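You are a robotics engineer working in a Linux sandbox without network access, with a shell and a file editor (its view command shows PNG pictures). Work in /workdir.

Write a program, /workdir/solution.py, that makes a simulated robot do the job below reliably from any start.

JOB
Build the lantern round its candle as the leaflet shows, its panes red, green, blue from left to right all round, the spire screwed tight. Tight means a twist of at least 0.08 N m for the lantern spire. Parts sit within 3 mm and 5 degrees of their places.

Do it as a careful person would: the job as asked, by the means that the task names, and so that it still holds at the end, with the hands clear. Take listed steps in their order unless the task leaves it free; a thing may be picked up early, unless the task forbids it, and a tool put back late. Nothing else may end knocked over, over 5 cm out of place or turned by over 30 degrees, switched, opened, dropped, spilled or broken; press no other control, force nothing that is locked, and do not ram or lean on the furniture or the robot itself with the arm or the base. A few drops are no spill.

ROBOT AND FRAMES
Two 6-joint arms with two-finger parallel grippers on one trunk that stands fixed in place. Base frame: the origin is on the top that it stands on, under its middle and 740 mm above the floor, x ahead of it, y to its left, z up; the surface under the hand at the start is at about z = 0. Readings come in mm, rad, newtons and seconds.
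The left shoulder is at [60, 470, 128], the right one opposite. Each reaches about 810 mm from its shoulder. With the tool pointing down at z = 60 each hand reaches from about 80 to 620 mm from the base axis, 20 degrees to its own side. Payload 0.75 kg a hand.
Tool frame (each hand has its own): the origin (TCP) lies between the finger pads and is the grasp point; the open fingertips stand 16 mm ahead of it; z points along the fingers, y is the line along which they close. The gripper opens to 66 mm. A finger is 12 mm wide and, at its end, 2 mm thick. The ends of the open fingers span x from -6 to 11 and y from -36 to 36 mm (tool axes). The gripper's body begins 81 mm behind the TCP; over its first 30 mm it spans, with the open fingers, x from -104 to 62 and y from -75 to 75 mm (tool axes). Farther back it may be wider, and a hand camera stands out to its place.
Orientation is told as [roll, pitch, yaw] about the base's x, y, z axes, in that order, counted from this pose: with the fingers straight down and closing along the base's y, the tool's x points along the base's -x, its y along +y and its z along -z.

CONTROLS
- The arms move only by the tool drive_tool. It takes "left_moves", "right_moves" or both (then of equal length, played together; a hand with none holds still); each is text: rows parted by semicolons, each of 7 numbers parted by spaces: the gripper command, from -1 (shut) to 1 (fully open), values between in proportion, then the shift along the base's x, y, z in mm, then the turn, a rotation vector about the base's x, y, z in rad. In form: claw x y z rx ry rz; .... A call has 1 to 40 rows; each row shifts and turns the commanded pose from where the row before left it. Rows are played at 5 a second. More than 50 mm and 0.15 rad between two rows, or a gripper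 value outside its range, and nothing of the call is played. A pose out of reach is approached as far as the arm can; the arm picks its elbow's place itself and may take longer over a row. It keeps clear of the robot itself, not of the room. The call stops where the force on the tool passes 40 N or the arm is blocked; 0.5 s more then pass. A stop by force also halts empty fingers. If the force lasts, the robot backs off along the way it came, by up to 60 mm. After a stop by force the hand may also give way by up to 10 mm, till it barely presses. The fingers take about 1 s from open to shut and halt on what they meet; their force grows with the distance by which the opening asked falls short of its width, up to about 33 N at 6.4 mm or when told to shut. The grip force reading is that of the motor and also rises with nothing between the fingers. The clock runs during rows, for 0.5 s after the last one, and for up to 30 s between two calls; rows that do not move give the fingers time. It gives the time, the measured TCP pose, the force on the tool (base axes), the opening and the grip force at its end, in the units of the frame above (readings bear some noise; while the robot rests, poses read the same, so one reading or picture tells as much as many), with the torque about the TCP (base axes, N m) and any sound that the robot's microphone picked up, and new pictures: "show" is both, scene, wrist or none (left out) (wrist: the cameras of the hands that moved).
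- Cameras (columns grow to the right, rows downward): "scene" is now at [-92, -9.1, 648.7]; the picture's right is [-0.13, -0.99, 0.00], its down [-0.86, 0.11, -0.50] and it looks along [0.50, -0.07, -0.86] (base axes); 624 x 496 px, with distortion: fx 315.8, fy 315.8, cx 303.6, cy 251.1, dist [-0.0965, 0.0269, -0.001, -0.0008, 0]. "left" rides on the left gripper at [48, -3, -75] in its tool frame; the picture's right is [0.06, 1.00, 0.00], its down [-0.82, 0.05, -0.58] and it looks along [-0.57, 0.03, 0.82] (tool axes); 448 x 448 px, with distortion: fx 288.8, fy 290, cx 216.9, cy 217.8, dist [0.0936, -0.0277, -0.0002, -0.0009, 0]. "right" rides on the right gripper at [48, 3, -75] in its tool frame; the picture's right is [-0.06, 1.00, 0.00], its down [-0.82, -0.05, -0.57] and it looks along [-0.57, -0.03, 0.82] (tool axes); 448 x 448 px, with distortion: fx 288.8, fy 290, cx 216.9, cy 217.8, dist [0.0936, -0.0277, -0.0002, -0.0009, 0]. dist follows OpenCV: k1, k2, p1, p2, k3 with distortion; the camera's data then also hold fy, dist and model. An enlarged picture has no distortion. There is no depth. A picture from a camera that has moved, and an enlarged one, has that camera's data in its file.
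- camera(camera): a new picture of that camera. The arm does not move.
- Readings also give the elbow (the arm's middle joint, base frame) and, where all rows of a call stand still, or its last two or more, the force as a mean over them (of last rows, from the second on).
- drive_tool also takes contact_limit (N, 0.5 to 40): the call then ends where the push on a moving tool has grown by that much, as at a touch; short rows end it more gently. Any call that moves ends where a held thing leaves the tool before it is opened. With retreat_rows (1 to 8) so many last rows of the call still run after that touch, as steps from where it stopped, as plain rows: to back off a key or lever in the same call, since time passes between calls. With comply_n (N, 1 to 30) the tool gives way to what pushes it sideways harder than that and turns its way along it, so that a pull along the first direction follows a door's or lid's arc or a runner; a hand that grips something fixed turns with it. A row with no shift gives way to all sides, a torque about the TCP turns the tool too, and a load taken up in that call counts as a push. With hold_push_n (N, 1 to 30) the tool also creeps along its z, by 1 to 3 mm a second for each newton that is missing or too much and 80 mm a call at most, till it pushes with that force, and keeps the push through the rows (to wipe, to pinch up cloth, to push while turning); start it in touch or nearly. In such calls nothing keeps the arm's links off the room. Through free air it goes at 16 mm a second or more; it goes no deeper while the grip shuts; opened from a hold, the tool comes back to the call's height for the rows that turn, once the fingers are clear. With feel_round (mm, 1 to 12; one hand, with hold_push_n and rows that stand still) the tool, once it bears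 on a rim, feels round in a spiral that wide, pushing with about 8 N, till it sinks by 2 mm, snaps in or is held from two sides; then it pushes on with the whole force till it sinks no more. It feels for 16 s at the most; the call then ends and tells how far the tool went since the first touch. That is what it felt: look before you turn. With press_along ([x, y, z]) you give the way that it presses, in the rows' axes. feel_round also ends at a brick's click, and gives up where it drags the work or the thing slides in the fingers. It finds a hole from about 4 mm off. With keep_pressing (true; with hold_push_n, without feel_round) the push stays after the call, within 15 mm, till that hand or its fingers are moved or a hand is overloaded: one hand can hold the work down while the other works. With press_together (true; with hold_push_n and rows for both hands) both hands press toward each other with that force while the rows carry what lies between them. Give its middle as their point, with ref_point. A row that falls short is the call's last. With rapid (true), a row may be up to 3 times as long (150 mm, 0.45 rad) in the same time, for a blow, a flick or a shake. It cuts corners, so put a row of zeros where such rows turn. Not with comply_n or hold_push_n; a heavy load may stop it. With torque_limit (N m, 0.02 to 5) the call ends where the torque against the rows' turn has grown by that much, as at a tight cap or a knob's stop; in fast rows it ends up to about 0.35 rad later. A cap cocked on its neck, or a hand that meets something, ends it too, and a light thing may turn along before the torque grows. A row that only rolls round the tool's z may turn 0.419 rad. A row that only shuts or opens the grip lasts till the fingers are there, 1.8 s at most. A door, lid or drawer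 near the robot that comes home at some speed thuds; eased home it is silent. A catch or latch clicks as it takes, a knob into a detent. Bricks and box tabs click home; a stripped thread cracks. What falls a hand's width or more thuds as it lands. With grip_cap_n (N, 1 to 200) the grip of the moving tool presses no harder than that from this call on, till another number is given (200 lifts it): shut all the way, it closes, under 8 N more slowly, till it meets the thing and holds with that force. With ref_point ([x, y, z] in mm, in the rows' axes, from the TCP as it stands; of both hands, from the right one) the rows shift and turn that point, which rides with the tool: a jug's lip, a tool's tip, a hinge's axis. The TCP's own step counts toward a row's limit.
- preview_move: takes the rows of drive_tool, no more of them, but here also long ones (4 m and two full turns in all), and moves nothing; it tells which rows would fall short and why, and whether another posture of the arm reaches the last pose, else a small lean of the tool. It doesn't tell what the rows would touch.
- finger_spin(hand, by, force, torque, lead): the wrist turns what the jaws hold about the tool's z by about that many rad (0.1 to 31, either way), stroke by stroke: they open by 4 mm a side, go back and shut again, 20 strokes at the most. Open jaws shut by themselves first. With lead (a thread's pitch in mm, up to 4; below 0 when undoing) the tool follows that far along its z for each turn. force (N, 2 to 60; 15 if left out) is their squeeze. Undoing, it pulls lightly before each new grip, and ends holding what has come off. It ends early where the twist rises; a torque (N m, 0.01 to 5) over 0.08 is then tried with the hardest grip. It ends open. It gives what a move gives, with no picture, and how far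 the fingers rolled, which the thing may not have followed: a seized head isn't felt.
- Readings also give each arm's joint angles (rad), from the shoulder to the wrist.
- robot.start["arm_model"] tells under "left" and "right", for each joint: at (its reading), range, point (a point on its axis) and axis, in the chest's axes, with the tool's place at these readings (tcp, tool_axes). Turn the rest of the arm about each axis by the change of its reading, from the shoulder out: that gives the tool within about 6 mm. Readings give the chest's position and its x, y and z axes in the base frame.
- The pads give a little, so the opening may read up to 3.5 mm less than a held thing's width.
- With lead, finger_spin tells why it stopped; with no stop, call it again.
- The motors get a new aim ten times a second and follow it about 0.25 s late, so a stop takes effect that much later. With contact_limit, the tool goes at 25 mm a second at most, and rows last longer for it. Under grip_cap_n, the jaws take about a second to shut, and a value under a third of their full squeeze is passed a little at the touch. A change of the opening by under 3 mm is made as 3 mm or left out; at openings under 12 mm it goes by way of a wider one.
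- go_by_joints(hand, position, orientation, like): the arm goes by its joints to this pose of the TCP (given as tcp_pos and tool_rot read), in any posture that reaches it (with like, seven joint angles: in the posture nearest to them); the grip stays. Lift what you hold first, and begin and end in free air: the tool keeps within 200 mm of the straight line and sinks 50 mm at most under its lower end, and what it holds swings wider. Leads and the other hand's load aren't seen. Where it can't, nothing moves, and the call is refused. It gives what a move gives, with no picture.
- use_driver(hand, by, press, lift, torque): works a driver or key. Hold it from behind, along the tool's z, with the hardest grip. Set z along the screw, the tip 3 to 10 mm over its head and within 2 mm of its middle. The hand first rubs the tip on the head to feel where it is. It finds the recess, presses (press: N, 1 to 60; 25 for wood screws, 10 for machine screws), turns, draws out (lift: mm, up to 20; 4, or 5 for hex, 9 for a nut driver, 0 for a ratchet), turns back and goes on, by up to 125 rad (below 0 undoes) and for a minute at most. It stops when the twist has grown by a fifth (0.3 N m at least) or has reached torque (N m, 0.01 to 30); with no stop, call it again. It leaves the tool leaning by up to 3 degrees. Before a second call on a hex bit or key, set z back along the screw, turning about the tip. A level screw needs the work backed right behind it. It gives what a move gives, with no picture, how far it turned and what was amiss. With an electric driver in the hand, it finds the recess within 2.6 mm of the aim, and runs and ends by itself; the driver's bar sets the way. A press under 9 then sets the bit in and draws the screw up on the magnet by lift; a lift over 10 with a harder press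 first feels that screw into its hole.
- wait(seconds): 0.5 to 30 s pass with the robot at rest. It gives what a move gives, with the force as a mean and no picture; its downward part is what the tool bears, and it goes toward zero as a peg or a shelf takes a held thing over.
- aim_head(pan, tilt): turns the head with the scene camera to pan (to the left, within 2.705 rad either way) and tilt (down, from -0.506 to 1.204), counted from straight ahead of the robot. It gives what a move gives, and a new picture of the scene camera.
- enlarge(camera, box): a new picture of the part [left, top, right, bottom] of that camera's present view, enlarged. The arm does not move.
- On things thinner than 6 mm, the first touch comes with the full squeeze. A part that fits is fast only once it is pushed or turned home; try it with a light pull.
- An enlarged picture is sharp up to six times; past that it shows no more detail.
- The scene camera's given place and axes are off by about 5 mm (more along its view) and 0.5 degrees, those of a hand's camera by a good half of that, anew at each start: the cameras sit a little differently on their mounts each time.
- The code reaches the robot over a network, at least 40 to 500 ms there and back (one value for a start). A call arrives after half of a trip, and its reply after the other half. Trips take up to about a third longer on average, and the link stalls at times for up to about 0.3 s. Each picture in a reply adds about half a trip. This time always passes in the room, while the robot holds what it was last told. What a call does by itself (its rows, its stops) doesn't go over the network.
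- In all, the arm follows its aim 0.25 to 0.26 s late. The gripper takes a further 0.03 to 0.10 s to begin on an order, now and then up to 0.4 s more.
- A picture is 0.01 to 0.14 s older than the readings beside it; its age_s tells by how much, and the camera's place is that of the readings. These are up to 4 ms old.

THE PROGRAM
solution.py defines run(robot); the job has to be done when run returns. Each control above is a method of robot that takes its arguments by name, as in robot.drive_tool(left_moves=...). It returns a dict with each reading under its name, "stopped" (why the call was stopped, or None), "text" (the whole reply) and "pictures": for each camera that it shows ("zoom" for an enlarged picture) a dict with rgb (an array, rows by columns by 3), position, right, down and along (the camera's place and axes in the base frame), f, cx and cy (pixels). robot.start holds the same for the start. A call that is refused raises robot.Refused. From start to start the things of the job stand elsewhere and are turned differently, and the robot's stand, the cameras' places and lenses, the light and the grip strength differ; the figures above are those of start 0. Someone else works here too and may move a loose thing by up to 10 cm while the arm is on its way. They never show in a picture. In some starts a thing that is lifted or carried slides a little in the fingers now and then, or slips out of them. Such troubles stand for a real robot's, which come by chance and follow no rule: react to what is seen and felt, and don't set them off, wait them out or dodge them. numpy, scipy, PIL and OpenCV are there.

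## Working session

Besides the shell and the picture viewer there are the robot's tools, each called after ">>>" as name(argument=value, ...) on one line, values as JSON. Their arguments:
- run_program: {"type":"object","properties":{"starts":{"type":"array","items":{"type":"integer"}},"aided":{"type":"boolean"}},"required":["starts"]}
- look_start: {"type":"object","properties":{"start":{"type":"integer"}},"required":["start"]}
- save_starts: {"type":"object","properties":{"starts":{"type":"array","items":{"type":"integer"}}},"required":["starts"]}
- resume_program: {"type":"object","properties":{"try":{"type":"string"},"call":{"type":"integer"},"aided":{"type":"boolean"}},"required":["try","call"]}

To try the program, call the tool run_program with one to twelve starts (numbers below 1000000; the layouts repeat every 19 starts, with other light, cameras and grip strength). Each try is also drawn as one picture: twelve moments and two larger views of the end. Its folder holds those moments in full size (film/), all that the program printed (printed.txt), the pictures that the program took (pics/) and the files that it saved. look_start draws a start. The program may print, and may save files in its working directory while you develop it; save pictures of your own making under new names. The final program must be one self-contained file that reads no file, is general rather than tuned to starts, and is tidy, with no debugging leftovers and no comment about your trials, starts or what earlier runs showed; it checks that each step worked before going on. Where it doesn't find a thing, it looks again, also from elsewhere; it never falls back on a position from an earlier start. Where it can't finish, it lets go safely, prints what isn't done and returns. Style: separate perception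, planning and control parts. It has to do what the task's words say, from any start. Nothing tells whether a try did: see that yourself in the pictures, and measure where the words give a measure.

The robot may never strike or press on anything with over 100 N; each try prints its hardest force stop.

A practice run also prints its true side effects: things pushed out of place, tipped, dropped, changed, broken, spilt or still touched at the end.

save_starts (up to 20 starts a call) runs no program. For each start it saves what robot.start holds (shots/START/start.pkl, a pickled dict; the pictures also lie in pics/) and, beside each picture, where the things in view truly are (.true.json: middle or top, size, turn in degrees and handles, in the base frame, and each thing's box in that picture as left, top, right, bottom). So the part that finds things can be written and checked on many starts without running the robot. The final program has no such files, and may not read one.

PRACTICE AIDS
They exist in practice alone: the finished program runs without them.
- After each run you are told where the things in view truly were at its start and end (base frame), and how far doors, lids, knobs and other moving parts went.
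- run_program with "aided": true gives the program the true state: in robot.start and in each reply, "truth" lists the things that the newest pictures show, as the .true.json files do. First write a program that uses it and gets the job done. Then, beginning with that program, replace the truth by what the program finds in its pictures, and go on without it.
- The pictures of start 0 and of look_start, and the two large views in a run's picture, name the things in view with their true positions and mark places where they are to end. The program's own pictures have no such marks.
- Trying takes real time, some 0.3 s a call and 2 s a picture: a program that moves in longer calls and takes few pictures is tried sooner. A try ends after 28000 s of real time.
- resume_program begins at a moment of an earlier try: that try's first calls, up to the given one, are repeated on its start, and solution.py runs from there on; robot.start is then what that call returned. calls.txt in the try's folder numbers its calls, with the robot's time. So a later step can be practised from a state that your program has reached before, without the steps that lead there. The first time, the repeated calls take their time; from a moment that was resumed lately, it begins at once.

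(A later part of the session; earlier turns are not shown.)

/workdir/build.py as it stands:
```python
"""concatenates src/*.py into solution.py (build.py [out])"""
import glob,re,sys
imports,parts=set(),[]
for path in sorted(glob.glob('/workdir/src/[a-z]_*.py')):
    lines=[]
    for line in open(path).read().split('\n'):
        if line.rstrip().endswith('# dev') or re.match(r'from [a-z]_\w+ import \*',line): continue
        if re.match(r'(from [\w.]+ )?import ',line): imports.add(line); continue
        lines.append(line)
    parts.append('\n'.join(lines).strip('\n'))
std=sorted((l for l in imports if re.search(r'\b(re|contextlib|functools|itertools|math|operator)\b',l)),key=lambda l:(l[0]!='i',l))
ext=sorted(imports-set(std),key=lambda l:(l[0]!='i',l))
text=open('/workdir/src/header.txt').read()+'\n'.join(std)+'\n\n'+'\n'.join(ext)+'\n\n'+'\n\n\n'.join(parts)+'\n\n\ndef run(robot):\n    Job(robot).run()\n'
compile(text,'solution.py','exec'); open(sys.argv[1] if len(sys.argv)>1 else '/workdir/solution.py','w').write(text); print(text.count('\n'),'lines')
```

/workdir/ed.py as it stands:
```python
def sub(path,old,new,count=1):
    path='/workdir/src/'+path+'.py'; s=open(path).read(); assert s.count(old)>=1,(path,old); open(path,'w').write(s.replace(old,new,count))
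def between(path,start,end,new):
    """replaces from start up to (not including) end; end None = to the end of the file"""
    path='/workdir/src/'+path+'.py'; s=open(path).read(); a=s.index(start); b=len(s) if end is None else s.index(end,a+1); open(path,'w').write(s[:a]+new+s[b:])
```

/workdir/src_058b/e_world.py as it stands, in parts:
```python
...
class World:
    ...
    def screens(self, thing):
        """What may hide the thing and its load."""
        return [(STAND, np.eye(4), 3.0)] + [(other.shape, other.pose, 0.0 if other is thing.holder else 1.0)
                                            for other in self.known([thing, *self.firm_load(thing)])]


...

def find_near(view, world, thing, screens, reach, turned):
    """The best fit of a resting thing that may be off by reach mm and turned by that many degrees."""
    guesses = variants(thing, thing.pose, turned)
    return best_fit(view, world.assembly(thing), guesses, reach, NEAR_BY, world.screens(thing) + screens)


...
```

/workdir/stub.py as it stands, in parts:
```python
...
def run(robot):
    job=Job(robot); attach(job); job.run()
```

>>> run_program(starts=[400,401,402,403,404,405,406,407,408,409])

```text
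start 400: the program crashed; ended at 75 s after 25 calls; force stops 0; side effects: none; picture: runs/059_start400/film.png
truly, at the start (base frame, mm): lantern foot middle [226.0, -33.0, 17.0], turned -172.0 degrees; candle stub middle [368.0, 191.0, 30.0], turned -87.0 degrees; lantern post middle [225.0, 326.0, 66.0], turned -5.0 degrees; lantern post middle [219.0, 266.0, 66.0], turned -5.0 degrees; lantern post middle [214.0, 206.0, 66.0], turned -5.0 degrees; lantern post middle [284.0, 321.0, 66.0], turned -5.0 degrees; lantern post middle [279.0, 261.0, 66.0], turned -5.0 degrees; lantern post middle [274.0, 201.0, 66.0], turned -5.0 degrees; red pane middle [179.0, -326.0, 57.0], turned -77.0 degrees; green pane middle [266.0, -390.0, 57.0], turned -77.0 degrees; blue pane middle [161.0, -246.0, 57.0], turned -77.0 degrees; red pane middle [230.0, -230.0, 57.0], turned -77.0 degrees; green pane middle [197.0, -406.0, 57.0], turned -77.0 degrees; blue pane middle [248.0, -310.0, 57.0], turned -77.0 degrees; lantern roof middle [469.0, -254.0, 40.0], turned -32.0 degrees; lantern spire middle [90.0, 40.0, 14.0], turned 2.0 degrees
truly, at the end (base frame, mm): lantern foot middle [226.0, -33.0, 17.0], turned -172.0 degrees; candle stub middle [368.0, 191.0, 30.0], turned -87.0 degrees; lantern post middle [225.0, 326.0, 66.0], turned -5.0 degrees; lantern post middle [219.0, 266.0, 66.0], turned -5.0 degrees; lantern post middle [214.0, 206.0, 66.0], turned -5.0 degrees; lantern post middle [284.0, 321.0, 66.0], turned -5.0 degrees; lantern post middle [279.0, 261.0, 66.0], turned -5.0 degrees; lantern post middle [274.0, 201.0, 66.0], turned -5.0 degrees; red pane middle [179.0, -326.0, 57.0], turned -77.0 degrees; green pane middle [266.0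, -390.0, 57.0], turned -77.0 degrees; blue pane middle [161.0, -246.0, 57.0], turned -77.0 degrees; red pane middle [230.0, -230.0, 57.0], turned -77.0 degrees; green pane middle [197.0, -406.0, 57.0], turned -77.0 degrees; blue pane middle [248.0, -310.0, 57.0], turned -77.0 degrees; lantern roof middle [469.0, -254.0, 40.0], turned -32.0 degrees; lantern spire middle [90.0, 40.0, 14.0], turned 2.0 degrees
Traceback (most recent call last):
  File "solution.py", line 4, in run
    job=Job(robot); attach(job); job.run()
                                 ~~~~~~~^^
  File "/workdir/src/m_job.py", line 42, in run
    step()
    ~~~~^^
  File "/workdir/src/m_job.py", line 228, in prepare_site
    self.clear_way(way)
    ~~~~~~~~~~~~~~^^^^^
  File "/workdir/src/m_job.py", line 243, in clear_way
    self.stand(part, self.nearest(site if part is world.spire else part.middle), [building_room(way)])
    ~~~~~~~~~~^^^^^^^^^^^^^^^^^^^^^^^^^^^^^^^^^^^^^^^^^^^^^^^^^^^^^^^^^^^^^^^^^^^^^^^^^^^^^^^^^^^^^^^^
  File "/workdir/src/m_job.py", line 174, in stand
    self.ready(arm)
    ~~~~~~~~~~^^^^^
  File "/workdir/src/l_skills.py", line 70, in ready
    self.calibrate(arm)
    ~~~~~~~~~~~~~~^^^^^
  File "/workdir/src/l_skills.py", line 90, in calibrate
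    sightings = sight_foot(arm, self.world, shots, 45 / len(shots) ** 0.7)
  File "/workdir/src/i_calibration.py", line 26, in sight_foot
    found = find_near(view, world, world.foot, [fingers], reach, 10, spread(20, 0.1))
TypeError: find_near() takes 6 positional arguments but 7 were given

start 401: the program crashed; ended at 84 s after 33 calls; force stops 0; side effects: none; picture: runs/059_start401/film.png
truly, at the start (base frame, mm): lantern foot middle [211.0, 90.0, 17.0], turned 52.0 degrees; candle stub middle [458.0, 276.0, 30.0], turned 98.0 degrees; lantern post middle [340.0, 412.0, 66.0], turned -16.0 degrees; lantern post middle [324.0, 354.0, 66.0], turned -16.0 degrees; lantern post middle [308.0, 296.0, 66.0], turned -16.0 degrees; lantern post middle [397.0, 396.0, 66.0], turned -16.0 degrees; lantern post middle [381.0, 338.0, 66.0], turned -16.0 degrees; lantern post middle [365.0, 280.0, 66.0], turned -16.0 degrees; red pane middle [182.0, -171.0, 57.0], turned -112.0 degrees; green pane middle [216.0, -274.0, 57.0], turned -112.0 degrees; blue pane middle [213.0, -96.0, 57.0], turned -112.0 degrees; red pane middle [278.0, -122.0, 57.0], turned -112.0 degrees; green pane middle [151.0, -247.0, 57.0], turned -112.0 degrees; blue pane middle [247.0, -198.0, 57.0], turned -112.0 degrees; lantern roof middle [505.0, -114.0, 40.0], turned 20.0 degrees; lantern spire middle [195.0, 354.0, 14.0], turned -179.0 degrees
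truly, at the end (base frame, mm): lantern foot middle [211.0, 90.0, 17.0], turned 52.0 degrees; candle stub middle [458.0, 276.0, 30.0], turned 98.0 degrees; lantern post middle [340.0, 412.0, 66.0], turned -16.0 degrees; lantern post middle [324.0, 354.0, 66.0], turned -16.0 degrees; lantern post middle [308.0, 296.0, 66.0], turned -16.0 degrees; lantern post middle [397.0, 396.0, 66.0], turned -16.0 degrees; lantern post middle [381.0, 338.0, 66.0], turned -16.0 degrees; lantern post middle [365.0, 280.0, 66.0], turned -16.0 degrees; red pane middle [182.0, -171.0, 57.0], turned -112.0 degrees; green pane middle [216.0, -274.0, 57.0], turned -112.0 degrees; blue pane middle [213.0, -96.0, 57.0], turned -112.0 degrees; red pane middle [278.0, -122.0, 57.0], turned -112.0 degrees; green pane middle [151.0, -247.0, 57.0], turned -112.0 degrees; blue pane middle [247.0, -198.0, 57.0], turned -112.0 degrees; lantern roof middle [505.0, -114.0, 40.0], turned 20.0 degrees; lantern spire middle [195.0, 354.0, 14.0], turned -179.0 degrees
Traceback (most recent call last):
  File "solution.py", line 4, in run
    job=Job(robot); attach(job); job.run()
                                 ~~~~~~~^^
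  File "/workdir/src/m_job.py", line 42, in run
    step()
    ~~~~^^
  File "/workdir/src/m_job.py", line 232, in prepare_site
    self.ready(arm)
    ~~~~~~~~~~^^^^^
  File "/workdir/src/l_skills.py", line 70, in ready
    self.calibrate(arm)
    ~~~~~~~~~~~~~~^^^^^
  File "/workdir/src/l_skills.py", line 90, in calibrate
    sightings = sight_foot(arm, self.world, shots, 45 / len(shots) ** 0.7)
  File "/workdir/src/i_calibration.py", line 26, in sight_foot
    found = find_near(view, world, world.foot, [fingers], reach, 10, spread(20, 0.1))
TypeError: find_near() takes 6 positional arguments but 7 were given

start 402: the program crashed; ended at 73 s after 28 calls; force stops 0; side effects: none; picture: runs/059_start402/film.png
truly, at the start (base frame, mm): lantern foot middle [221.0, 96.0, 17.0], turned -167.0 degrees; candle stub middle [208.0, 435.0, 30.0], turned -115.0 degrees; lantern post middle [306.0, 379.0, 66.0], turned 19.0 degrees; lantern post middle [325.0, 322.0, 66.0], turned 19.0 degrees; lantern post middle [344.0, 266.0, 66.0], turned 19.0 degrees; lantern post middle [362.0, 398.0, 66.0], turned 19.0 degrees; lantern post middle [382.0, 342.0, 66.0], turned 19.0 degrees; lantern post middle [401.0, 285.0, 66.0], turned 19.0 degrees; red pane middle [180.0, -262.0, 57.0], turned -92.0 degrees; green pane middle [247.0, -346.0, 57.0], turned -92.0 degrees; blue pane middle [183.0, -180.0, 57.0], turned -92.0 degrees; red pane middle [253.0, -183.0, 57.0], turned -92.0 degrees; green pane middle [177.0, -344.0, 57.0], turned -92.0 degrees; blue pane middle [250.0, -264.0, 57.0], turned -92.0 degrees; lantern roof middle [397.0, -127.0, 40.0], turned 174.0 degrees; lantern spire middle [49.0, 143.0, 14.0], turned -161.0 degrees
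truly, at the end (base frame, mm): lantern foot middle [221.0, 96.0, 17.0], turned -167.0 degrees; candle stub middle [208.0, 435.0, 30.0], turned -115.0 degrees; lantern post middle [306.0, 379.0, 66.0], turned 19.0 degrees; lantern post middle [325.0, 322.0, 66.0], turned 19.0 degrees; lantern post middle [344.0, 266.0, 66.0], turned 19.0 degrees; lantern post middle [362.0, 398.0, 66.0], turned 19.0 degrees; lantern post middle [382.0, 342.0, 66.0], turned 19.0 degrees; lantern post middle [401.0, 285.0, 66.0], turned 19.0 degrees; red pane middle [180.0, -262.0, 57.0], turned -92.0 degrees; green pane middle [247.0, -346.0, 57.0], turned -92.0 degrees; blue pane middle [183.0, -180.0, 57.0], turned -92.0 degrees; red pane middle [253.0, -183.0, 57.0], turned -92.0 degrees; green pane middle [177.0, -344.0, 57.0], turned -92.0 degrees; blue pane middle [250.0, -264.0, 57.0], turned -92.0 degrees; lantern roof middle [397.0, -127.0, 40.0], turned 174.0 degrees; lantern spire middle [49.0, 143.0, 14.0], turned -161.0 degrees
Traceback (most recent call last):
  File "solution.py", line 4, in run
    job=Job(robot); attach(job); job.run()
                                 ~~~~~~~^^
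  File "/workdir/src/m_job.py", line 42, in run
    step()
    ~~~~^^
  File "/workdir/src/m_job.py", line 232, in prepare_site
    self.ready(arm)
    ~~~~~~~~~~^^^^^
  File "/workdir/src/l_skills.py", line 70, in ready
    self.calibrate(arm)
    ~~~~~~~~~~~~~~^^^^^
  File "/workdir/src/l_skills.py", line 90, in calibrate
    sightings = sight_foot(arm, self.world, shots, 45 / len(shots) ** 0.7)
  File "/workdir/src/i_calibration.py", line 26, in sight_foot
    found = find_near(view, world, world.foot, [fingers], reach, 10, spread(20, 0.1))
TypeError: find_near() takes 6 positional arguments but 7 were given

start 403: the program crashed; ended at 74 s after 29 calls; force stops 0; side effects: none; picture: runs/059_start403/film.png
truly, at the start (base frame, mm): lantern foot middle [254.0, 27.0, 17.0], turned 120.0 degrees; candle stub middle [360.0, -170.0, 30.0], turned 95.0 degrees; lantern post middle [353.0, 317.0, 66.0], turned 4.0 degrees; lantern post middle [357.0, 258.0, 66.0], turned 4.0 degrees; lantern post middle [361.0, 198.0, 66.0], turned 4.0 degrees; lantern post middle [412.0, 322.0, 66.0], turned 4.0 degrees; lantern post middle [417.0, 262.0, 66.0], turned 4.0 degrees; lantern post middle [421.0, 202.0, 66.0], turned 4.0 degrees; red pane middle [240.0, -334.0, 57.0], turned -98.0 degrees; green pane middle [297.0, -425.0, 57.0], turned -98.0 degrees; blue pane middle [251.0, -253.0, 57.0], turned -98.0 degrees; red pane middle [320.0, -262.0, 57.0], turned -98.0 degrees; green pane middle [228.0, -415.0, 57.0], turned -98.0 degrees; blue pane middle [309.0, -344.0, 57.0], turned -98.0 degrees; lantern roof middle [560.0, -301.0, 40.0], turned 70.0 degrees; lantern spire middle [126.0, 197.0, 14.0], turned -169.0 degrees
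truly, at the end (base frame, mm): lantern foot middle [254.0, 27.0, 17.0], turned 120.0 degrees; candle stub middle [360.0, -170.0, 30.0], turned 95.0 degrees; lantern post middle [353.0, 317.0, 66.0], turned 4.0 degrees; lantern post middle [357.0, 258.0, 66.0], turned 4.0 degrees; lantern post middle [361.0, 198.0, 66.0], turned 4.0 degrees; lantern post middle [412.0, 322.0, 66.0], turned 4.0 degrees; lantern post middle [417.0, 262.0, 66.0], turned 4.0 degrees; lantern post middle [421.0, 202.0, 66.0], turned 4.0 degrees; red pane middle [240.0, -334.0, 57.0], turned -98.0 degrees; green pane middle [297.0, -425.0, 57.0], turned -98.0 degrees; blue pane middle [251.0, -253.0, 57.0], turned -98.0 degrees; red pane middle [320.0, -262.0, 57.0], turned -98.0 degrees; green pane middle [228.0, -415.0, 57.0], turned -98.0 degrees; blue pane middle [309.0, -344.0, 57.0], turned -98.0 degrees; lantern roof middle [560.0, -301.0, 40.0], turned 70.0 degrees; lantern spire middle [126.0, 197.0, 14.0], turned -169.0 degrees
Traceback (most recent call last):
  File "solution.py", line 4, in run
    job=Job(robot); attach(job); job.run()
                                 ~~~~~~~^^
  File "/workdir/src/m_job.py", line 42, in run
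    step()
    ~~~~^^
  File "/workdir/src/m_job.py", line 232, in prepare_site
    self.ready(arm)
    ~~~~~~~~~~^^^^^
  File "/workdir/src/l_skills.py", line 70, in ready
    self.calibrate(arm)
    ~~~~~~~~~~~~~~^^^^^
  File "/workdir/src/l_skills.py", line 90, in calibrate
    sightings = sight_foot(arm, self.world, shots, 45 / len(shots) ** 0.7)
  File "/workdir/src/i_calibration.py", line 26, in sight_foot
    found = find_near(view, world, world.foot, [fingers], reach, 10, spread(20, 0.1))
TypeError: find_near() takes 6 positional arguments but 7 were given

start 404: the program crashed; ended at 72 s after 25 calls; force stops 0; side effects: none; picture: runs/059_start404/film.png
truly, at the start (base frame, mm): lantern foot middle [272.0, 50.0, 17.0], turned 9.0 degrees; candle stub middle [402.0, -4.0, 30.0], turned -45.0 degrees; lantern post middle [296.0, 358.0, 66.0], turned 6.0 degrees; lantern post middle [303.0, 299.0, 66.0], turned 6.0 degrees; lantern post middle [309.0, 239.0, 66.0], turned 6.0 degrees; lantern post middle [356.0, 365.0, 66.0], turned 6.0 degrees; lantern post middle [362.0, 305.0, 66.0], turned 6.0 degrees; lantern post middle [369.0, 246.0, 66.0], turned 6.0 degrees; red pane middle [146.0, -227.0, 57.0], turned -61.0 degrees; green pane middle [247.0, -266.0, 57.0], turned -61.0 degrees; blue pane middle [107.0, -156.0, 57.0], turned -61.0 degrees; red pane middle [168.0, -122.0, 57.0], turned -61.0 degrees; green pane middle [185.0, -299.0, 57.0], turned -61.0 degrees; blue pane middle [207.0, -194.0, 57.0], turned -61.0 degrees; lantern roof middle [479.0, -217.0, 40.0], turned 101.0 degrees; lantern spire middle [138.0, 255.0, 14.0], turned -140.0 degrees
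truly, at the end (base frame, mm): lantern foot middle [272.0, 50.0, 17.0], turned 9.0 degrees; candle stub middle [402.0, -4.0, 30.0], turned -45.0 degrees; lantern post middle [296.0, 358.0, 66.0], turned 6.0 degrees; lantern post middle [303.0, 299.0, 66.0], turned 6.0 degrees; lantern post middle [309.0, 239.0, 66.0], turned 6.0 degrees; lantern post middle [356.0, 365.0, 66.0], turned 6.0 degrees; lantern post middle [362.0, 305.0, 66.0], turned 6.0 degrees; lantern post middle [369.0, 246.0, 66.0], turned 6.0 degrees; red pane middle [146.0, -227.0, 57.0], turned -61.0 degrees; green pane middle [247.0, -266.0, 57.0], turned -61.0 degrees; blue pane middle [107.0, -156.0, 57.0], turned -61.0 degrees; red pane middle [168.0, -122.0, 57.0], turned -61.0 degrees; green pane middle [185.0, -299.0, 57.0], turned -61.0 degrees; blue pane middle [207.0, -194.0, 57.0], turned -61.0 degrees; lantern roof middle [479.0, -217.0, 40.0], turned 101.0 degrees; lantern spire middle [138.0, 255.0, 14.0], turned -140.0 degrees
Traceback (most recent call last):
  File "solution.py", line 4, in run
    job=Job(robot); attach(job); job.run()
                                 ~~~~~~~^^
  File "/workdir/src/m_job.py", line 42, in run
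    step()
    ~~~~^^
  File "/workdir/src/m_job.py", line 232, in prepare_site
    self.ready(arm)
    ~~~~~~~~~~^^^^^
  File "/workdir/src/l_skills.py", line 70, in ready
    self.calibrate(arm)
    ~~~~~~~~~~~~~~^^^^^
  File "/workdir/src/l_skills.py", line 90, in calibrate
    sightings = sight_foot(arm, self.world, shots, 45 / len(shots) ** 0.7)
  File "/workdir/src/i_calibration.py", line 26, in sight_foot
    found = find_near(view, world, world.foot, [fingers], reach, 10, spread(20, 0.1))
TypeError: find_near() takes 6 positional arguments but 7 were given

start 405: the program crashed; ended at 72 s after 25 calls; force stops 0; side effects: none; picture: runs/059_start405/film.png
truly, at the start (base frame, mm): lantern foot middle [207.0, -76.0, 17.0], turned 126.0 degrees; candle stub middle [352.0, 80.0, 30.0], turned 99.0 degrees; lantern post middle [373.0, 332.0, 66.0], turned -2.0 degrees; lantern post middle [371.0, 272.0, 66.0], turned -2.0 degrees; lantern post middle [368.0, 212.0, 66.0], turned -2.0 degrees; lantern post middle [433.0, 329.0, 66.0], turned -2.0 degrees; lantern post middle [431.0, 269.0, 66.0], turned -2.0 degrees; lantern post middle [428.0, 210.0, 66.0], turned -2.0 degrees; red pane middle [204.0, -390.0, 57.0], turned -59.0 degrees; green pane middle [306.0, -424.0, 57.0], turned -59.0 degrees; blue pane middle [161.0, -320.0, 57.0], turned -59.0 degrees; red pane middle [221.0, -284.0, 57.0], turned -59.0 degrees; green pane middle [246.0, -460.0, 57.0], turned -59.0 degrees; blue pane middle [264.0, -354.0, 57.0], turned -59.0 degrees; lantern roof middle [505.0, -290.0, 40.0], turned 87.0 degrees; lantern spire middle [273.0, 218.0, 14.0], turned -57.0 degrees
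truly, at the end (base frame, mm): lantern foot middle [207.0, -76.0, 17.0], turned 126.0 degrees; candle stub middle [352.0, 80.0, 30.0], turned 99.0 degrees; lantern post middle [373.0, 332.0, 66.0], turned -2.0 degrees; lantern post middle [371.0, 272.0, 66.0], turned -2.0 degrees; lantern post middle [368.0, 212.0, 66.0], turned -2.0 degrees; lantern post middle [433.0, 329.0, 66.0], turned -2.0 degrees; lantern post middle [431.0, 269.0, 66.0], turned -2.0 degrees; lantern post middle [428.0, 210.0, 66.0], turned -2.0 degrees; red pane middle [204.0, -390.0, 57.0], turned -59.0 degrees; green pane middle [306.0, -424.0, 57.0], turned -59.0 degrees; blue pane middle [161.0, -320.0, 57.0], turned -59.0 degrees; red pane middle [221.0, -284.0, 57.0], turned -59.0 degrees; green pane middle [246.0, -460.0, 57.0], turned -59.0 degrees; blue pane middle [264.0, -354.0, 57.0], turned -59.0 degrees; lantern roof middle [505.0, -290.0, 40.0], turned 87.0 degrees; lantern spire middle [273.0, 218.0, 14.0], turned -57.0 degrees
Traceback (most recent call last):
  File "solution.py", line 4, in run
    job=Job(robot); attach(job); job.run()
                                 ~~~~~~~^^
  File "/workdir/src/m_job.py", line 42, in run
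    step()
    ~~~~^^
  File "/workdir/src/m_job.py", line 232, in prepare_site
    self.ready(arm)
    ~~~~~~~~~~^^^^^
  File "/workdir/src/l_skills.py", line 70, in ready
    self.calibrate(arm)
    ~~~~~~~~~~~~~~^^^^^
  File "/workdir/src/l_skills.py", line 90, in calibrate
    sightings = sight_foot(arm, self.world, shots, 45 / len(shots) ** 0.7)
  File "/workdir/src/i_calibration.py", line 26, in sight_foot
    found = find_near(view, world, world.foot, [fingers], reach, 10, spread(20, 0.1))
TypeError: find_near() takes 6 positional arguments but 7 were given

start 406: the program crashed; ended at 75 s after 28 calls; force stops 0; side effects: none; picture: runs/059_start406/film.png
truly, at the start (base frame, mm): lantern foot middle [296.0, -1.0, 17.0], turned -69.0 degrees; candle stub middle [201.0, 381.0, 30.0], turned -44.0 degrees; lantern post middle [369.0, 388.0, 66.0], turned -3.0 degrees; lantern post middle [366.0, 328.0, 66.0], turned -3.0 degrees; lantern post middle [362.0, 268.0, 66.0], turned -3.0 degrees; lantern post middle [429.0, 384.0, 66.0], turned -3.0 degrees; lantern post middle [426.0, 324.0, 66.0], turned -3.0 degrees; lantern post middle [422.0, 264.0, 66.0], turned -3.0 degrees; red pane middle [196.0, -252.0, 57.0], turned -107.0 degrees; green pane middle [239.0, -351.0, 57.0], turned -107.0 degrees; blue pane middle [220.0, -174.0, 57.0], turned -107.0 degrees; red pane middle [287.0, -194.0, 57.0], turned -107.0 degrees; green pane middle [172.0, -331.0, 57.0], turned -107.0 degrees; blue pane middle [263.0, -273.0, 57.0], turned -107.0 degrees; lantern roof middle [531.0, -223.0, 40.0], turned -114.0 degrees; lantern spire middle [298.0, 151.0, 14.0], turned -109.0 degrees
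truly, at the end (base frame, mm): lantern foot middle [296.0, -1.0, 17.0], turned -69.0 degrees; candle stub middle [201.0, 381.0, 30.0], turned -44.0 degrees; lantern post middle [369.0, 388.0, 66.0], turned -3.0 degrees; lantern post middle [366.0, 328.0, 66.0], turned -3.0 degrees; lantern post middle [362.0, 268.0, 66.0], turned -3.0 degrees; lantern post middle [429.0, 384.0, 66.0], turned -3.0 degrees; lantern post middle [426.0, 324.0, 66.0], turned -3.0 degrees; lantern post middle [422.0, 264.0, 66.0], turned -3.0 degrees; red pane middle [196.0, -252.0, 57.0], turned -107.0 degrees; green pane middle [239.0, -351.0, 57.0], turned -107.0 degrees; blue pane middle [220.0, -174.0, 57.0], turned -107.0 degrees; red pane middle [287.0, -194.0, 57.0], turned -107.0 degrees; green pane middle [172.0, -331.0, 57.0], turned -107.0 degrees; blue pane middle [263.0, -273.0, 57.0], turned -107.0 degrees; lantern roof middle [531.0, -223.0, 40.0], turned -114.0 degrees; lantern spire middle [298.0, 151.0, 14.0], turned -109.0 degrees
Traceback (most recent call last):
  File "solution.py", line 4, in run
    job=Job(robot); attach(job); job.run()
                                 ~~~~~~~^^
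  File "/workdir/src/m_job.py", line 42, in run
    step()
    ~~~~^^
  File "/workdir/src/m_job.py", line 232, in prepare_site
    self.ready(arm)
    ~~~~~~~~~~^^^^^
  File "/workdir/src/l_skills.py", line 70, in ready
    self.calibrate(arm)
    ~~~~~~~~~~~~~~^^^^^
  File "/workdir/src/l_skills.py", line 90, in calibrate
    sightings = sight_foot(arm, self.world, shots, 45 / len(shots) ** 0.7)
  File "/workdir/src/i_calibration.py", line 26, in sight_foot
    found = find_near(view, world, world.foot, [fingers], reach, 10, spread(20, 0.1))
TypeError: find_near() takes 6 positional arguments but 7 were given

start 407: the program crashed; ended at 70 s after 25 calls; force stops 0; side effects: none; picture: runs/059_start407/film.png
truly, at the start (base frame, mm): lantern foot middle [229.0, -106.0, 17.0], turned 112.0 degrees; candle stub middle [209.0, 39.0, 30.0], turned 158.0 degrees; lantern post middle [283.0, 164.0, 66.0], turned 35.0 degrees; lantern post middle [317.0, 115.0, 66.0], turned 35.0 degrees; lantern post middle [352.0, 66.0, 66.0], turned 35.0 degrees; lantern post middle [332.0, 199.0, 66.0], turned 35.0 degrees; lantern post middle [366.0, 150.0, 66.0], turned 35.0 degrees; lantern post middle [401.0, 101.0, 66.0], turned 35.0 degrees; red pane middle [210.0, -432.0, 57.0], turned -72.0 degrees; green pane middle [302.0, -489.0, 57.0], turned -72.0 degrees; blue pane middle [186.0, -354.0, 57.0], turned -72.0 degrees; red pane middle [252.0, -333.0, 57.0], turned -72.0 degrees; green pane middle [235.0, -511.0, 57.0], turned -72.0 degrees; blue pane middle [277.0, -411.0, 57.0], turned -72.0 degrees; lantern roof middle [504.0, -311.0, 40.0], turned 40.0 degrees; lantern spire middle [163.0, 88.0, 14.0], turned 93.0 degrees
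truly, at the end (base frame, mm): lantern foot middle [229.0, -106.0, 17.0], turned 112.0 degrees; candle stub middle [209.0, 39.0, 30.0], turned 158.0 degrees; lantern post middle [283.0, 164.0, 66.0], turned 35.0 degrees; lantern post middle [317.0, 115.0, 66.0], turned 35.0 degrees; lantern post middle [352.0, 66.0, 66.0], turned 35.0 degrees; lantern post middle [332.0, 199.0, 66.0], turned 35.0 degrees; lantern post middle [366.0, 150.0, 66.0], turned 35.0 degrees; lantern post middle [401.0, 101.0, 66.0], turned 35.0 degrees; red pane middle [210.0, -432.0, 57.0], turned -72.0 degrees; green pane middle [302.0, -489.0, 57.0], turned -72.0 degrees; blue pane middle [186.0, -354.0, 57.0], turned -72.0 degrees; red pane middle [252.0, -333.0, 57.0], turned -72.0 degrees; green pane middle [235.0, -511.0, 57.0], turned -72.0 degrees; blue pane middle [277.0, -411.0, 57.0], turned -72.0 degrees; lantern roof middle [504.0, -311.0, 40.0], turned 40.0 degrees; lantern spire middle [163.0, 88.0, 14.0], turned 93.0 degrees
Traceback (most recent call last):
  File "solution.py", line 4, in run
    job=Job(robot); attach(job); job.run()
                                 ~~~~~~~^^
  File "/workdir/src/m_job.py", line 42, in run
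    step()
    ~~~~^^
  File "/workdir/src/m_job.py", line 228, in prepare_site
    self.clear_way(way)
    ~~~~~~~~~~~~~~^^^^^
  File "/workdir/src/m_job.py", line 243, in clear_way
    self.stand(part, self.nearest(site if part is world.spire else part.middle), [building_room(way)])
    ~~~~~~~~~~^^^^^^^^^^^^^^^^^^^^^^^^^^^^^^^^^^^^^^^^^^^^^^^^^^^^^^^^^^^^^^^^^^^^^^^^^^^^^^^^^^^^^^^^
  File "/workdir/src/m_job.py", line 174, in stand
    self.ready(arm)
    ~~~~~~~~~~^^^^^
  File "/workdir/src/l_skills.py", line 70, in ready
    self.calibrate(arm)
    ~~~~~~~~~~~~~~^^^^^
  File "/workdir/src/l_skills.py", line 90, in calibrate
    sightings = sight_foot(arm, self.world, shots, 45 / len(shots) ** 0.7)
  File "/workdir/src/i_calibration.py", line 26, in sight_foot
    found = find_near(view, world, world.foot, [fingers], reach, 10, spread(20, 0.1))
TypeError: find_near() takes 6 positional arguments but 7 were given

start 408: the program crashed; ended at 70 s after 25 calls; force stops 0; side effects: none; picture: runs/059_start408/film.png
truly, at the start (base frame, mm): lantern foot middle [322.0, 57.0, 17.0], turned -174.0 degrees; candle stub middle [89.0, 75.0, 30.0], turned -100.0 degrees; lantern post middle [192.0, 336.0, 66.0], turned 31.0 degrees; lantern post middle [222.0, 285.0, 66.0], turned 31.0 degrees; lantern post middle [253.0, 233.0, 66.0], turned 31.0 degrees; lantern post middle [244.0, 367.0, 66.0], turned 31.0 degrees; lantern post middle [274.0, 315.0, 66.0], turned 31.0 degrees; lantern post middle [305.0, 264.0, 66.0], turned 31.0 degrees; red pane middle [188.0, -206.0, 57.0], turned -89.0 degrees; green pane middle [260.0, -287.0, 57.0], turned -89.0 degrees; blue pane middle [186.0, -124.0, 57.0], turned -89.0 degrees; red pane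 middle [256.0, -123.0, 57.0], turned -89.0 degrees; green pane middle [190.0, -288.0, 57.0], turned -89.0 degrees; blue pane middle [258.0, -205.0, 57.0], turned -89.0 degrees; lantern roof middle [411.0, -207.0, 40.0], turned 68.0 degrees; lantern spire middle [97.0, 268.0, 14.0], turned 161.0 degrees
truly, at the end (base frame, mm): lantern foot middle [322.0, 57.0, 17.0], turned -174.0 degrees; candle stub middle [89.0, 75.0, 30.0], turned -100.0 degrees; lantern post middle [192.0, 336.0, 66.0], turned 31.0 degrees; lantern post middle [222.0, 285.0, 66.0], turned 31.0 degrees; lantern post middle [253.0, 233.0, 66.0], turned 31.0 degrees; lantern post middle [244.0, 367.0, 66.0], turned 31.0 degrees; lantern post middle [274.0, 315.0, 66.0], turned 31.0 degrees; lantern post middle [305.0, 264.0, 66.0], turned 31.0 degrees; red pane middle [188.0, -206.0, 57.0], turned -89.0 degrees; green pane middle [260.0, -287.0, 57.0], turned -89.0 degrees; blue pane middle [186.0, -124.0, 57.0], turned -89.0 degrees; red pane middle [256.0, -123.0, 57.0], turned -89.0 degrees; green pane middle [190.0, -288.0, 57.0], turned -89.0 degrees; blue pane middle [258.0, -205.0, 57.0], turned -89.0 degrees; lantern roof middle [411.0, -207.0, 40.0], turned 68.0 degrees; lantern spire middle [97.0, 268.0, 14.0], turned 161.0 degrees
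Traceback (most recent call last):
  File "solution.py", line 4, in run
    job=Job(robot); attach(job); job.run()
                                 ~~~~~~~^^
  File "/workdir/src/m_job.py", line 42, in run
    step()
    ~~~~^^
  File "/workdir/src/m_job.py", line 228, in prepare_site
    self.clear_way(way)
    ~~~~~~~~~~~~~~^^^^^
  File "/workdir/src/m_job.py", line 243, in clear_way
    self.stand(part, self.nearest(site if part is world.spire else part.middle), [building_room(way)])
    ~~~~~~~~~~^^^^^^^^^^^^^^^^^^^^^^^^^^^^^^^^^^^^^^^^^^^^^^^^^^^^^^^^^^^^^^^^^^^^^^^^^^^^^^^^^^^^^^^^
  File "/workdir/src/m_job.py", line 174, in stand
    self.ready(arm)
    ~~~~~~~~~~^^^^^
  File "/workdir/src/l_skills.py", line 70, in ready
    self.calibrate(arm)
    ~~~~~~~~~~~~~~^^^^^
  File "/workdir/src/l_skills.py", line 90, in calibrate
    sightings = sight_foot(arm, self.world, shots, 45 / len(shots) ** 0.7)
  File "/workdir/src/i_calibration.py", line 26, in sight_foot
    found = find_near(view, world, world.foot, [fingers], reach, 10, spread(20, 0.1))
TypeError: find_near() takes 6 positional arguments but 7 were given

start 409: the program crashed; ended at 71 s after 28 calls; force stops 0; side effects: none; picture: runs/059_start409/film.png
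truly, at the start (base frame, mm): lantern foot middle [319.0, 73.0, 17.0], turned -167.0 degrees; candle stub middle [133.0, 41.0, 30.0], turned -108.0 degrees; lantern post middle [342.0, 390.0, 66.0], turned -3.0 degrees; lantern post middle [339.0, 330.0, 66.0], turned -3.0 degrees; lantern post middle [336.0, 270.0, 66.0], turned -3.0 degrees; lantern post middle [402.0, 387.0, 66.0], turned -3.0 degrees; lantern post middle [399.0, 327.0, 66.0], turned -3.0 degrees; lantern post middle [396.0, 267.0, 66.0], turned -3.0 degrees; red pane middle [219.0, -202.0, 57.0], turned -98.0 degrees; green pane middle [277.0, -293.0, 57.0], turned -98.0 degrees; blue pane middle [231.0, -121.0, 57.0], turned -98.0 degrees; red pane middle [300.0, -131.0, 57.0], turned -98.0 degrees; green pane middle [208.0, -283.0, 57.0], turned -98.0 degrees; blue pane middle [289.0, -212.0, 57.0], turned -98.0 degrees; lantern roof middle [453.0, -244.0, 40.0], turned -129.0 degrees; lantern spire middle [247.0, 439.0, 14.0], turned 148.0 degrees
truly, at the end (base frame, mm): lantern foot middle [319.0, 73.0, 17.0], turned -167.0 degrees; candle stub middle [133.0, 41.0, 30.0], turned -108.0 degrees; lantern post middle [342.0, 390.0, 66.0], turned -3.0 degrees; lantern post middle [339.0, 330.0, 66.0], turned -3.0 degrees; lantern post middle [336.0, 270.0, 66.0], turned -3.0 degrees; lantern post middle [402.0, 387.0, 66.0], turned -3.0 degrees; lantern post middle [399.0, 327.0, 66.0], turned -3.0 degrees; lantern post middle [396.0, 267.0, 66.0], turned -3.0 degrees; red pane middle [219.0, -202.0, 57.0], turned -98.0 degrees; green pane middle [277.0, -293.0, 57.0], turned -98.0 degrees; blue pane middle [231.0, -121.0, 57.0], turned -98.0 degrees; red pane middle [300.0, -131.0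, 57.0], turned -98.0 degrees; green pane middle [208.0, -283.0, 57.0], turned -98.0 degrees; blue pane middle [289.0, -212.0, 57.0], turned -98.0 degrees; lantern roof middle [453.0, -244.0, 40.0], turned -129.0 degrees; lantern spire middle [247.0, 439.0, 14.0], turned 148.0 degrees
Traceback (most recent call last):
  File "solution.py", line 4, in run
    job=Job(robot); attach(job); job.run()
                                 ~~~~~~~^^
  File "/workdir/src/m_job.py", line 42, in run
    step()
    ~~~~^^
  File "/workdir/src/m_job.py", line 228, in prepare_site
    self.clear_way(way)
    ~~~~~~~~~~~~~~^^^^^
  File "/workdir/src/m_job.py", line 243, in clear_way
    self.stand(part, self.nearest(site if part is world.spire else part.middle), [building_room(way)])
    ~~~~~~~~~~^^^^^^^^^^^^^^^^^^^^^^^^^^^^^^^^^^^^^^^^^^^^^^^^^^^^^^^^^^^^^^^^^^^^^^^^^^^^^^^^^^^^^^^^
  File "/workdir/src/m_job.py", line 174, in stand
    self.ready(arm)
    ~~~~~~~~~~^^^^^
  File "/workdir/src/l_skills.py", line 70, in ready
    self.calibrate(arm)
    ~~~~~~~~~~~~~~^^^^^
  File "/workdir/src/l_skills.py", line 90, in calibrate
    sightings = sight_foot(arm, self.world, shots, 45 / len(shots) ** 0.7)
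  File "/workdir/src/i_calibration.py", line 26, in sight_foot
    found = find_near(view, world, world.foot, [fingers], reach, 10, spread(20, 0.1))
TypeError: find_near() takes 6 positional arguments but 7 were given
```

```bash
cd /workdir; cat src/i_calibration.py; grep -n "def find_near" -A8 src_052/e_world.py
cat > lint.py <<'E'
"""static check of the built file: undefined / unused names, call arity, long lines"""
import ast,builtins,subprocess,sys,inspect,symtable,re
subprocess.run([sys.executable,'build.py','/tmp/built.py']); src=open('/tmp/built.py').read(); tree=ast.parse(src)
G={}; exec(compile(src,'built','exec'),G)
def walk(t):
    for s in t.get_symbols():
        if s.is_global() and s.is_referenced() and s.get_name() not in G and not hasattr(builtins,s.get_name()): print('undefined',s.get_name(),'in',t.get_name())
        if t.get_type()=='function' and s.is_local() and not s.is_referenced() and s.get_name() not in('_','self','.0') and not any(s.get_name() in [x.get_name() for x in c.get_symbols()] for c in t.get_children()): print('unused local',s.get_name(),'in',t.get_name())
    for c in t.get_children(): walk(c)
walk(symtable.symtable(src,'built','exec'))
methods={}
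for c in G.values():
    if inspect.isclass(c) and c.__module__=='builtins':
        for k,m in vars(c).items():
            if inspect.isfunction(m): methods.setdefault(k,[]).append(m)
def ok(f,n,call):
    try: inspect.signature(f).bind(*[0]*n,**{k.arg:0 for k in call.keywords}); return True
    except TypeError: return False
for call in ast.walk(tree):
    if isinstance(call,ast.Call) and not any(isinstance(a,ast.Starred) for a in call.args) and all(k.arg for k in call.keywords):
        n=len(call.args)
        if isinstance(call.func,ast.Name) and (inspect.isfunction(G.get(call.func.id)) or inspect.isclass(G.get(call.func.id))) and getattr(G[call.func.id],'__module__',None) in(None,'builtins'):
            try:
                if not ok(G[call.func.id],n,call): print('arity',call.func.id,call.lineno)
            except ValueError: pass
        if isinstance(call.func,ast.Attribute) and call.func.attr in methods and not ast.unparse(call.func).startswith(('np.','cv2.','re.')):
            if not any(ok(m,n+1,call) for m in methods[call.func.attr]): print('arity',ast.unparse(call.func),call.lineno)
words=re.findall(r'\w+',src)
import collections; N=collections.Counter(words)
print('unused:',[k for k in [*G,*methods] if N[k]==1 and k!='run' and not k.startswith('__')])
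attrs={n.attr for n in ast.walk(tree) if isinstance(n,ast.Attribute) and isinstance(n.value,ast.Name) and n.value.id in('self','arm','world','part','thing','view','planner') and isinstance(n.ctx,ast.Load)}
have={n.attr for n in ast.walk(tree) if isinstance(n,ast.Attribute) and isinstance(n.ctx,ast.Store)}|{k for c in G.values() if inspect.isclass(c) for k in vars(c)}
print('unknown attributes:',attrs-have)
print('long lines:',[i+1 for i,l in enumerate(src.split('\n')) if len(l)>120])
E
python lint.py
```

```text
from h_arm import *
from scipy.optimize import least_squares
# =============================================================================
# Perception: where the hand and its camera truly are
# =============================================================================


def camera_mount(view, width):
    """The camera's pose in the tool's frame and its support, from a view of the fingers placed at the nominal one."""
    fingers, along = gripper_shape(width), view.camera[:3, 2]
    fingers.solids = []
    guesses = best_guesses(view, fingers, [pose(depth * along) for depth in np.arange(-10.5, 11, 1.5)], 12,
                           grain=0.6, count=3, normal=along)
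    fits = [fit([view], fingers, guess, spread(3.0, 0.003), 2, anchor=np.eye(4)) for guess in guesses]
    found = max(fits, key=lambda found: found.support)
    log("  fingers", found.support, found.pose[:3, 3])  # dev
    return inverse(found.pose) @ view.camera, found.support


def sight_foot(arm, world, shots, reach):
    """For each shot (joint readings and a view) the readings, the foot's pose in the camera's frame and its support."""
    sightings = []
    for q, view in shots:
        view.place(arm.tool_at(q) @ arm.mount)
        fingers = gripper_shape(arm.width), arm.tool_at(q), 1.0
        found = find_near(view, world, world.foot, [fingers], reach, 10, spread(20, 0.1))
        sightings.append((q, inverse(view.camera) @ found.pose, found.support))
    return sightings


def joint_offsets(arm, sightings, foot):
    """The offsets of the joint readings with which all sightings of the foot agree.

    Also gives the foot's pose and the worst misfit in mm.
    """
    def foot_pose(x):
        return nudged(foot, np.r_[x[6:8], 0, 0, 0, x[8]])

    def misfits(x):
        return np.array([difference(arm.chain.forward(q + x[:6]) @ arm.mount @ seen, foot_pose(x)) * LEVER
                         for q, seen, _ in sightings])

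    doubt = np.array([0.02, 0.02, 0.03, 0.04, 0.04, 0.06, 6.0, 6.0, 0.03])
    x = least_squares(lambda x: np.r_[misfits(x).ravel() / 0.6, x / doubt], np.zeros(9), x_scale=doubt).x
    return x[:6], foot_pose(x), np.abs(misfits(x)).max()
143:def find_near(view, world, thing, screens, reach, turned, prior):
144-    """The best fit of a resting thing that may be off by reach mm and turned by that many degrees."""
145-    axis = pose(thing.middle)
146-    yaws = np.arange(-(turned // 5), turned // 5 + 1) * 5 if thing.lying or thing.symmetry in (2, 6) else [0]
147-    rolls = np.arange(-60, 60, 12) if thing.name == "post" and turned else [0]
148-    guesses = [axis @ turn(EZ, yaw * DEG) @ inverse(axis) @ thing.pose @ turn(EZ, roll * DEG)
149-               for yaw in yaws for roll in rolls]
150-    return best_fit(view, world.assembly(thing), guesses, reach, prior, world.screens(thing) + screens)
151-
2497 lines
undefined x in top
undefined y in top
undefined k in top
undefined tilt in top
undefined side in top
unused local flat in post_shape
unused local stage in fit
unused local normal in __init__
unused local clear in __init__
unused local where in likes
unused local without in known
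unused local thing in ground
unused local holder in load_of
unused local base in free
unused local axis in variants
unused local rolls in variants
unused local pad in find_in_hand
unused local rolls in find_in_hand
unused local ground in resting_poses
unused local in_sight in resting_poses
unused local view in examine
unused local reach in examine
unused local view in all_ways
unused local pixel in all_ways
unused local columns in shares_of
unused local rows in shares_of
unused local view in sort_panes
unused local colours in sort_panes
unused local q in travel
unused local goal in travel
unused local x in misfits
unused local inner in hand_boxes
unused local outer in hand_boxes
unused local joints in __init__
unused local azimuths in __init__
unused local tilts in __init__
unused local pad in __init__
unused local planner in plan_lying_places
unused local seats in plan_lying_places
unused local depth in plan_lying_places
unused local grips in plan_lying_places
unused local way in pushing_grips
unused local half in lying_grips
unused local rim in standing_places
unused local laid in lying_places
unused local rear in plan_push
unused local depth in plan_seat
unused local grasp in plan_seat
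unused local seat in plan_seat
unused local part in caught
unused local seat in caught
unused local name in run
unused local turns in stand
arity find_near 1421
unused: ['EX']
unknown attributes: set()
long lines: [623, 1561, 1663, 1741, 1796, 2158, 2336, 2412, 2413, 2419, 2420]
```

```bash
cd /workdir; cat > e5.py <<'E'
from ed import *
sub('e_world','def find_near(view, world, thing, screens, reach, turned):','def find_near(view, world, thing, screens, reach, turned, prior=NEAR_BY):')
sub('e_world','guesses, reach, NEAR_BY, world.screens(thing) + screens)','guesses, reach, prior, world.screens(thing) + screens)')
E
python e5.py; sed -i "/unused local/d; s/if s.is_global() and s.is_referenced()/if t.get_name()!='top' and s.is_global() and s.is_referenced()/" lint.py; python lint.py; grep -n "EX" src/*.py | head -3; for n in 623 1561 1663 1741 1796 2158 2336 2412 2413 2419 2420; do sed -n ${n}p /tmp/built.py; done
```

```text
2497 lines
unused: ['EX']
unknown attributes: set()
long lines: [623, 1561, 1663, 1741, 1796, 2158, 2336, 2412, 2413, 2419, 2420]
src/a_geometry.py:13:EX, EY, EZ = np.eye(3)
        for (column, row), k, weight in zip(edges.cells(outline.pixels) + 2, edges.directions(outline), outline.weights):
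                wanted = min(TRAVEL_GAP, *(min(gap, 14.0) - 2 + 0.12 * np.linalg.norm(place - end) for end, gap in ends))
                    (cost, [*taking, above @ seat @ grasp, shift(z=0.3 * depth) @ seat @ grasp], grasp) for seat in seats)
    leanings = [np.eye(4)] + [turn(polar(1, azimuth), tilt * DEG) for tilt in (20, 38) for azimuth in np.arange(8) * np.pi / 4]
                axes = (turn(EZ, azimuth) @ turn(EY, -(tilt + more) * DEG) @ turn(EZ, rolled * DEG))[:3, :3] @ FINGERS_DOWN
            view, screens = arm.look(apply(part.pose, part.shape.corners), 4), self.world.screens(part) + [arm.fingers()]
                              key=lambda place: np.linalg.norm(apply(rack.pose, place[:3, 3]) - receiver.chain.shoulder))
            seat = max(world.free(world.foot, SOCKETS), key=lambda seat: np.linalg.norm(apply(world.foot.pose, seat[:3, 3]) - arm.chain.shoulder))
            post = min(loose, key=lambda post: (post.holder is world.post_rack, np.linalg.norm(post.middle - world.foot.middle)))
            panes = [pane for pane in world.panes if pane.holder is not world.foot and pane.colour == PANE_COLOURS[index % 3]]
            self.fit(arm, min(panes, key=lambda pane: (pane.holder is world.pane_rack, pane.middle[1])), world.foot, seat)
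```

>>> run_program(starts=[400])

```text
start 400: the program ran to its end; ended at 922 s after 439 calls; force stops 0; side effects: none; picture: runs/060_start400/film.png
truly, at the start (base frame, mm): lantern foot middle [226.0, -33.0, 17.0], turned -172.0 degrees; candle stub middle [368.0, 191.0, 30.0], turned -87.0 degrees; lantern post middle [225.0, 326.0, 66.0], turned -5.0 degrees; lantern post middle [219.0, 266.0, 66.0], turned -5.0 degrees; lantern post middle [214.0, 206.0, 66.0], turned -5.0 degrees; lantern post middle [284.0, 321.0, 66.0], turned -5.0 degrees; lantern post middle [279.0, 261.0, 66.0], turned -5.0 degrees; lantern post middle [274.0, 201.0, 66.0], turned -5.0 degrees; red pane middle [179.0, -326.0, 57.0], turned -77.0 degrees; green pane middle [266.0, -390.0, 57.0], turned -77.0 degrees; blue pane middle [161.0, -246.0, 57.0], turned -77.0 degrees; red pane middle [230.0, -230.0, 57.0], turned -77.0 degrees; green pane middle [197.0, -406.0, 57.0], turned -77.0 degrees; blue pane middle [248.0, -310.0, 57.0], turned -77.0 degrees; lantern roof middle [469.0, -254.0, 40.0], turned -32.0 degrees; lantern spire middle [90.0, 40.0, 14.0], turned 2.0 degrees
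truly, at the end (base frame, mm): lantern foot middle [196.0, -26.0, 17.0], turned -168.0 degrees; candle stub middle [196.0, -25.0, 46.0], turned -105.0 degrees; lantern post middle [140.0, -7.0, 73.0], turned -79.0 degrees; lantern post middle [151.0, -65.0, 73.0], turned -139.0 degrees; lantern post middle [208.0, -84.0, 73.0], turned -79.0 degrees; lantern post middle [184.0, 33.0, 73.0], turned -19.0 degrees; lantern post middle [253.0, -45.0, 73.0], turned -139.0 degrees; green pane middle [179.0, -75.0, 80.0], turned -19.0 degrees; blue pane middle [230.0, -65.0, 80.0], turned -138.0 degrees; red pane middle [145.0, -36.0, 80.0], turned -79.0 degrees; blue pane middle [162.0, 13.0, 80.0], turned -139.0 degrees; lantern roof middle [195.0, -26.0, 160.0], turned -49.0 degrees; lantern spire middle [195.0, -26.0, 212.0], turned -74.0 degrees; pane block middle [216.0, -318.0, 14.0], turned -78.0 degrees; post block middle [249.0, 264.0, 13.0], turned -95.0 degrees
The lantern is built.
```

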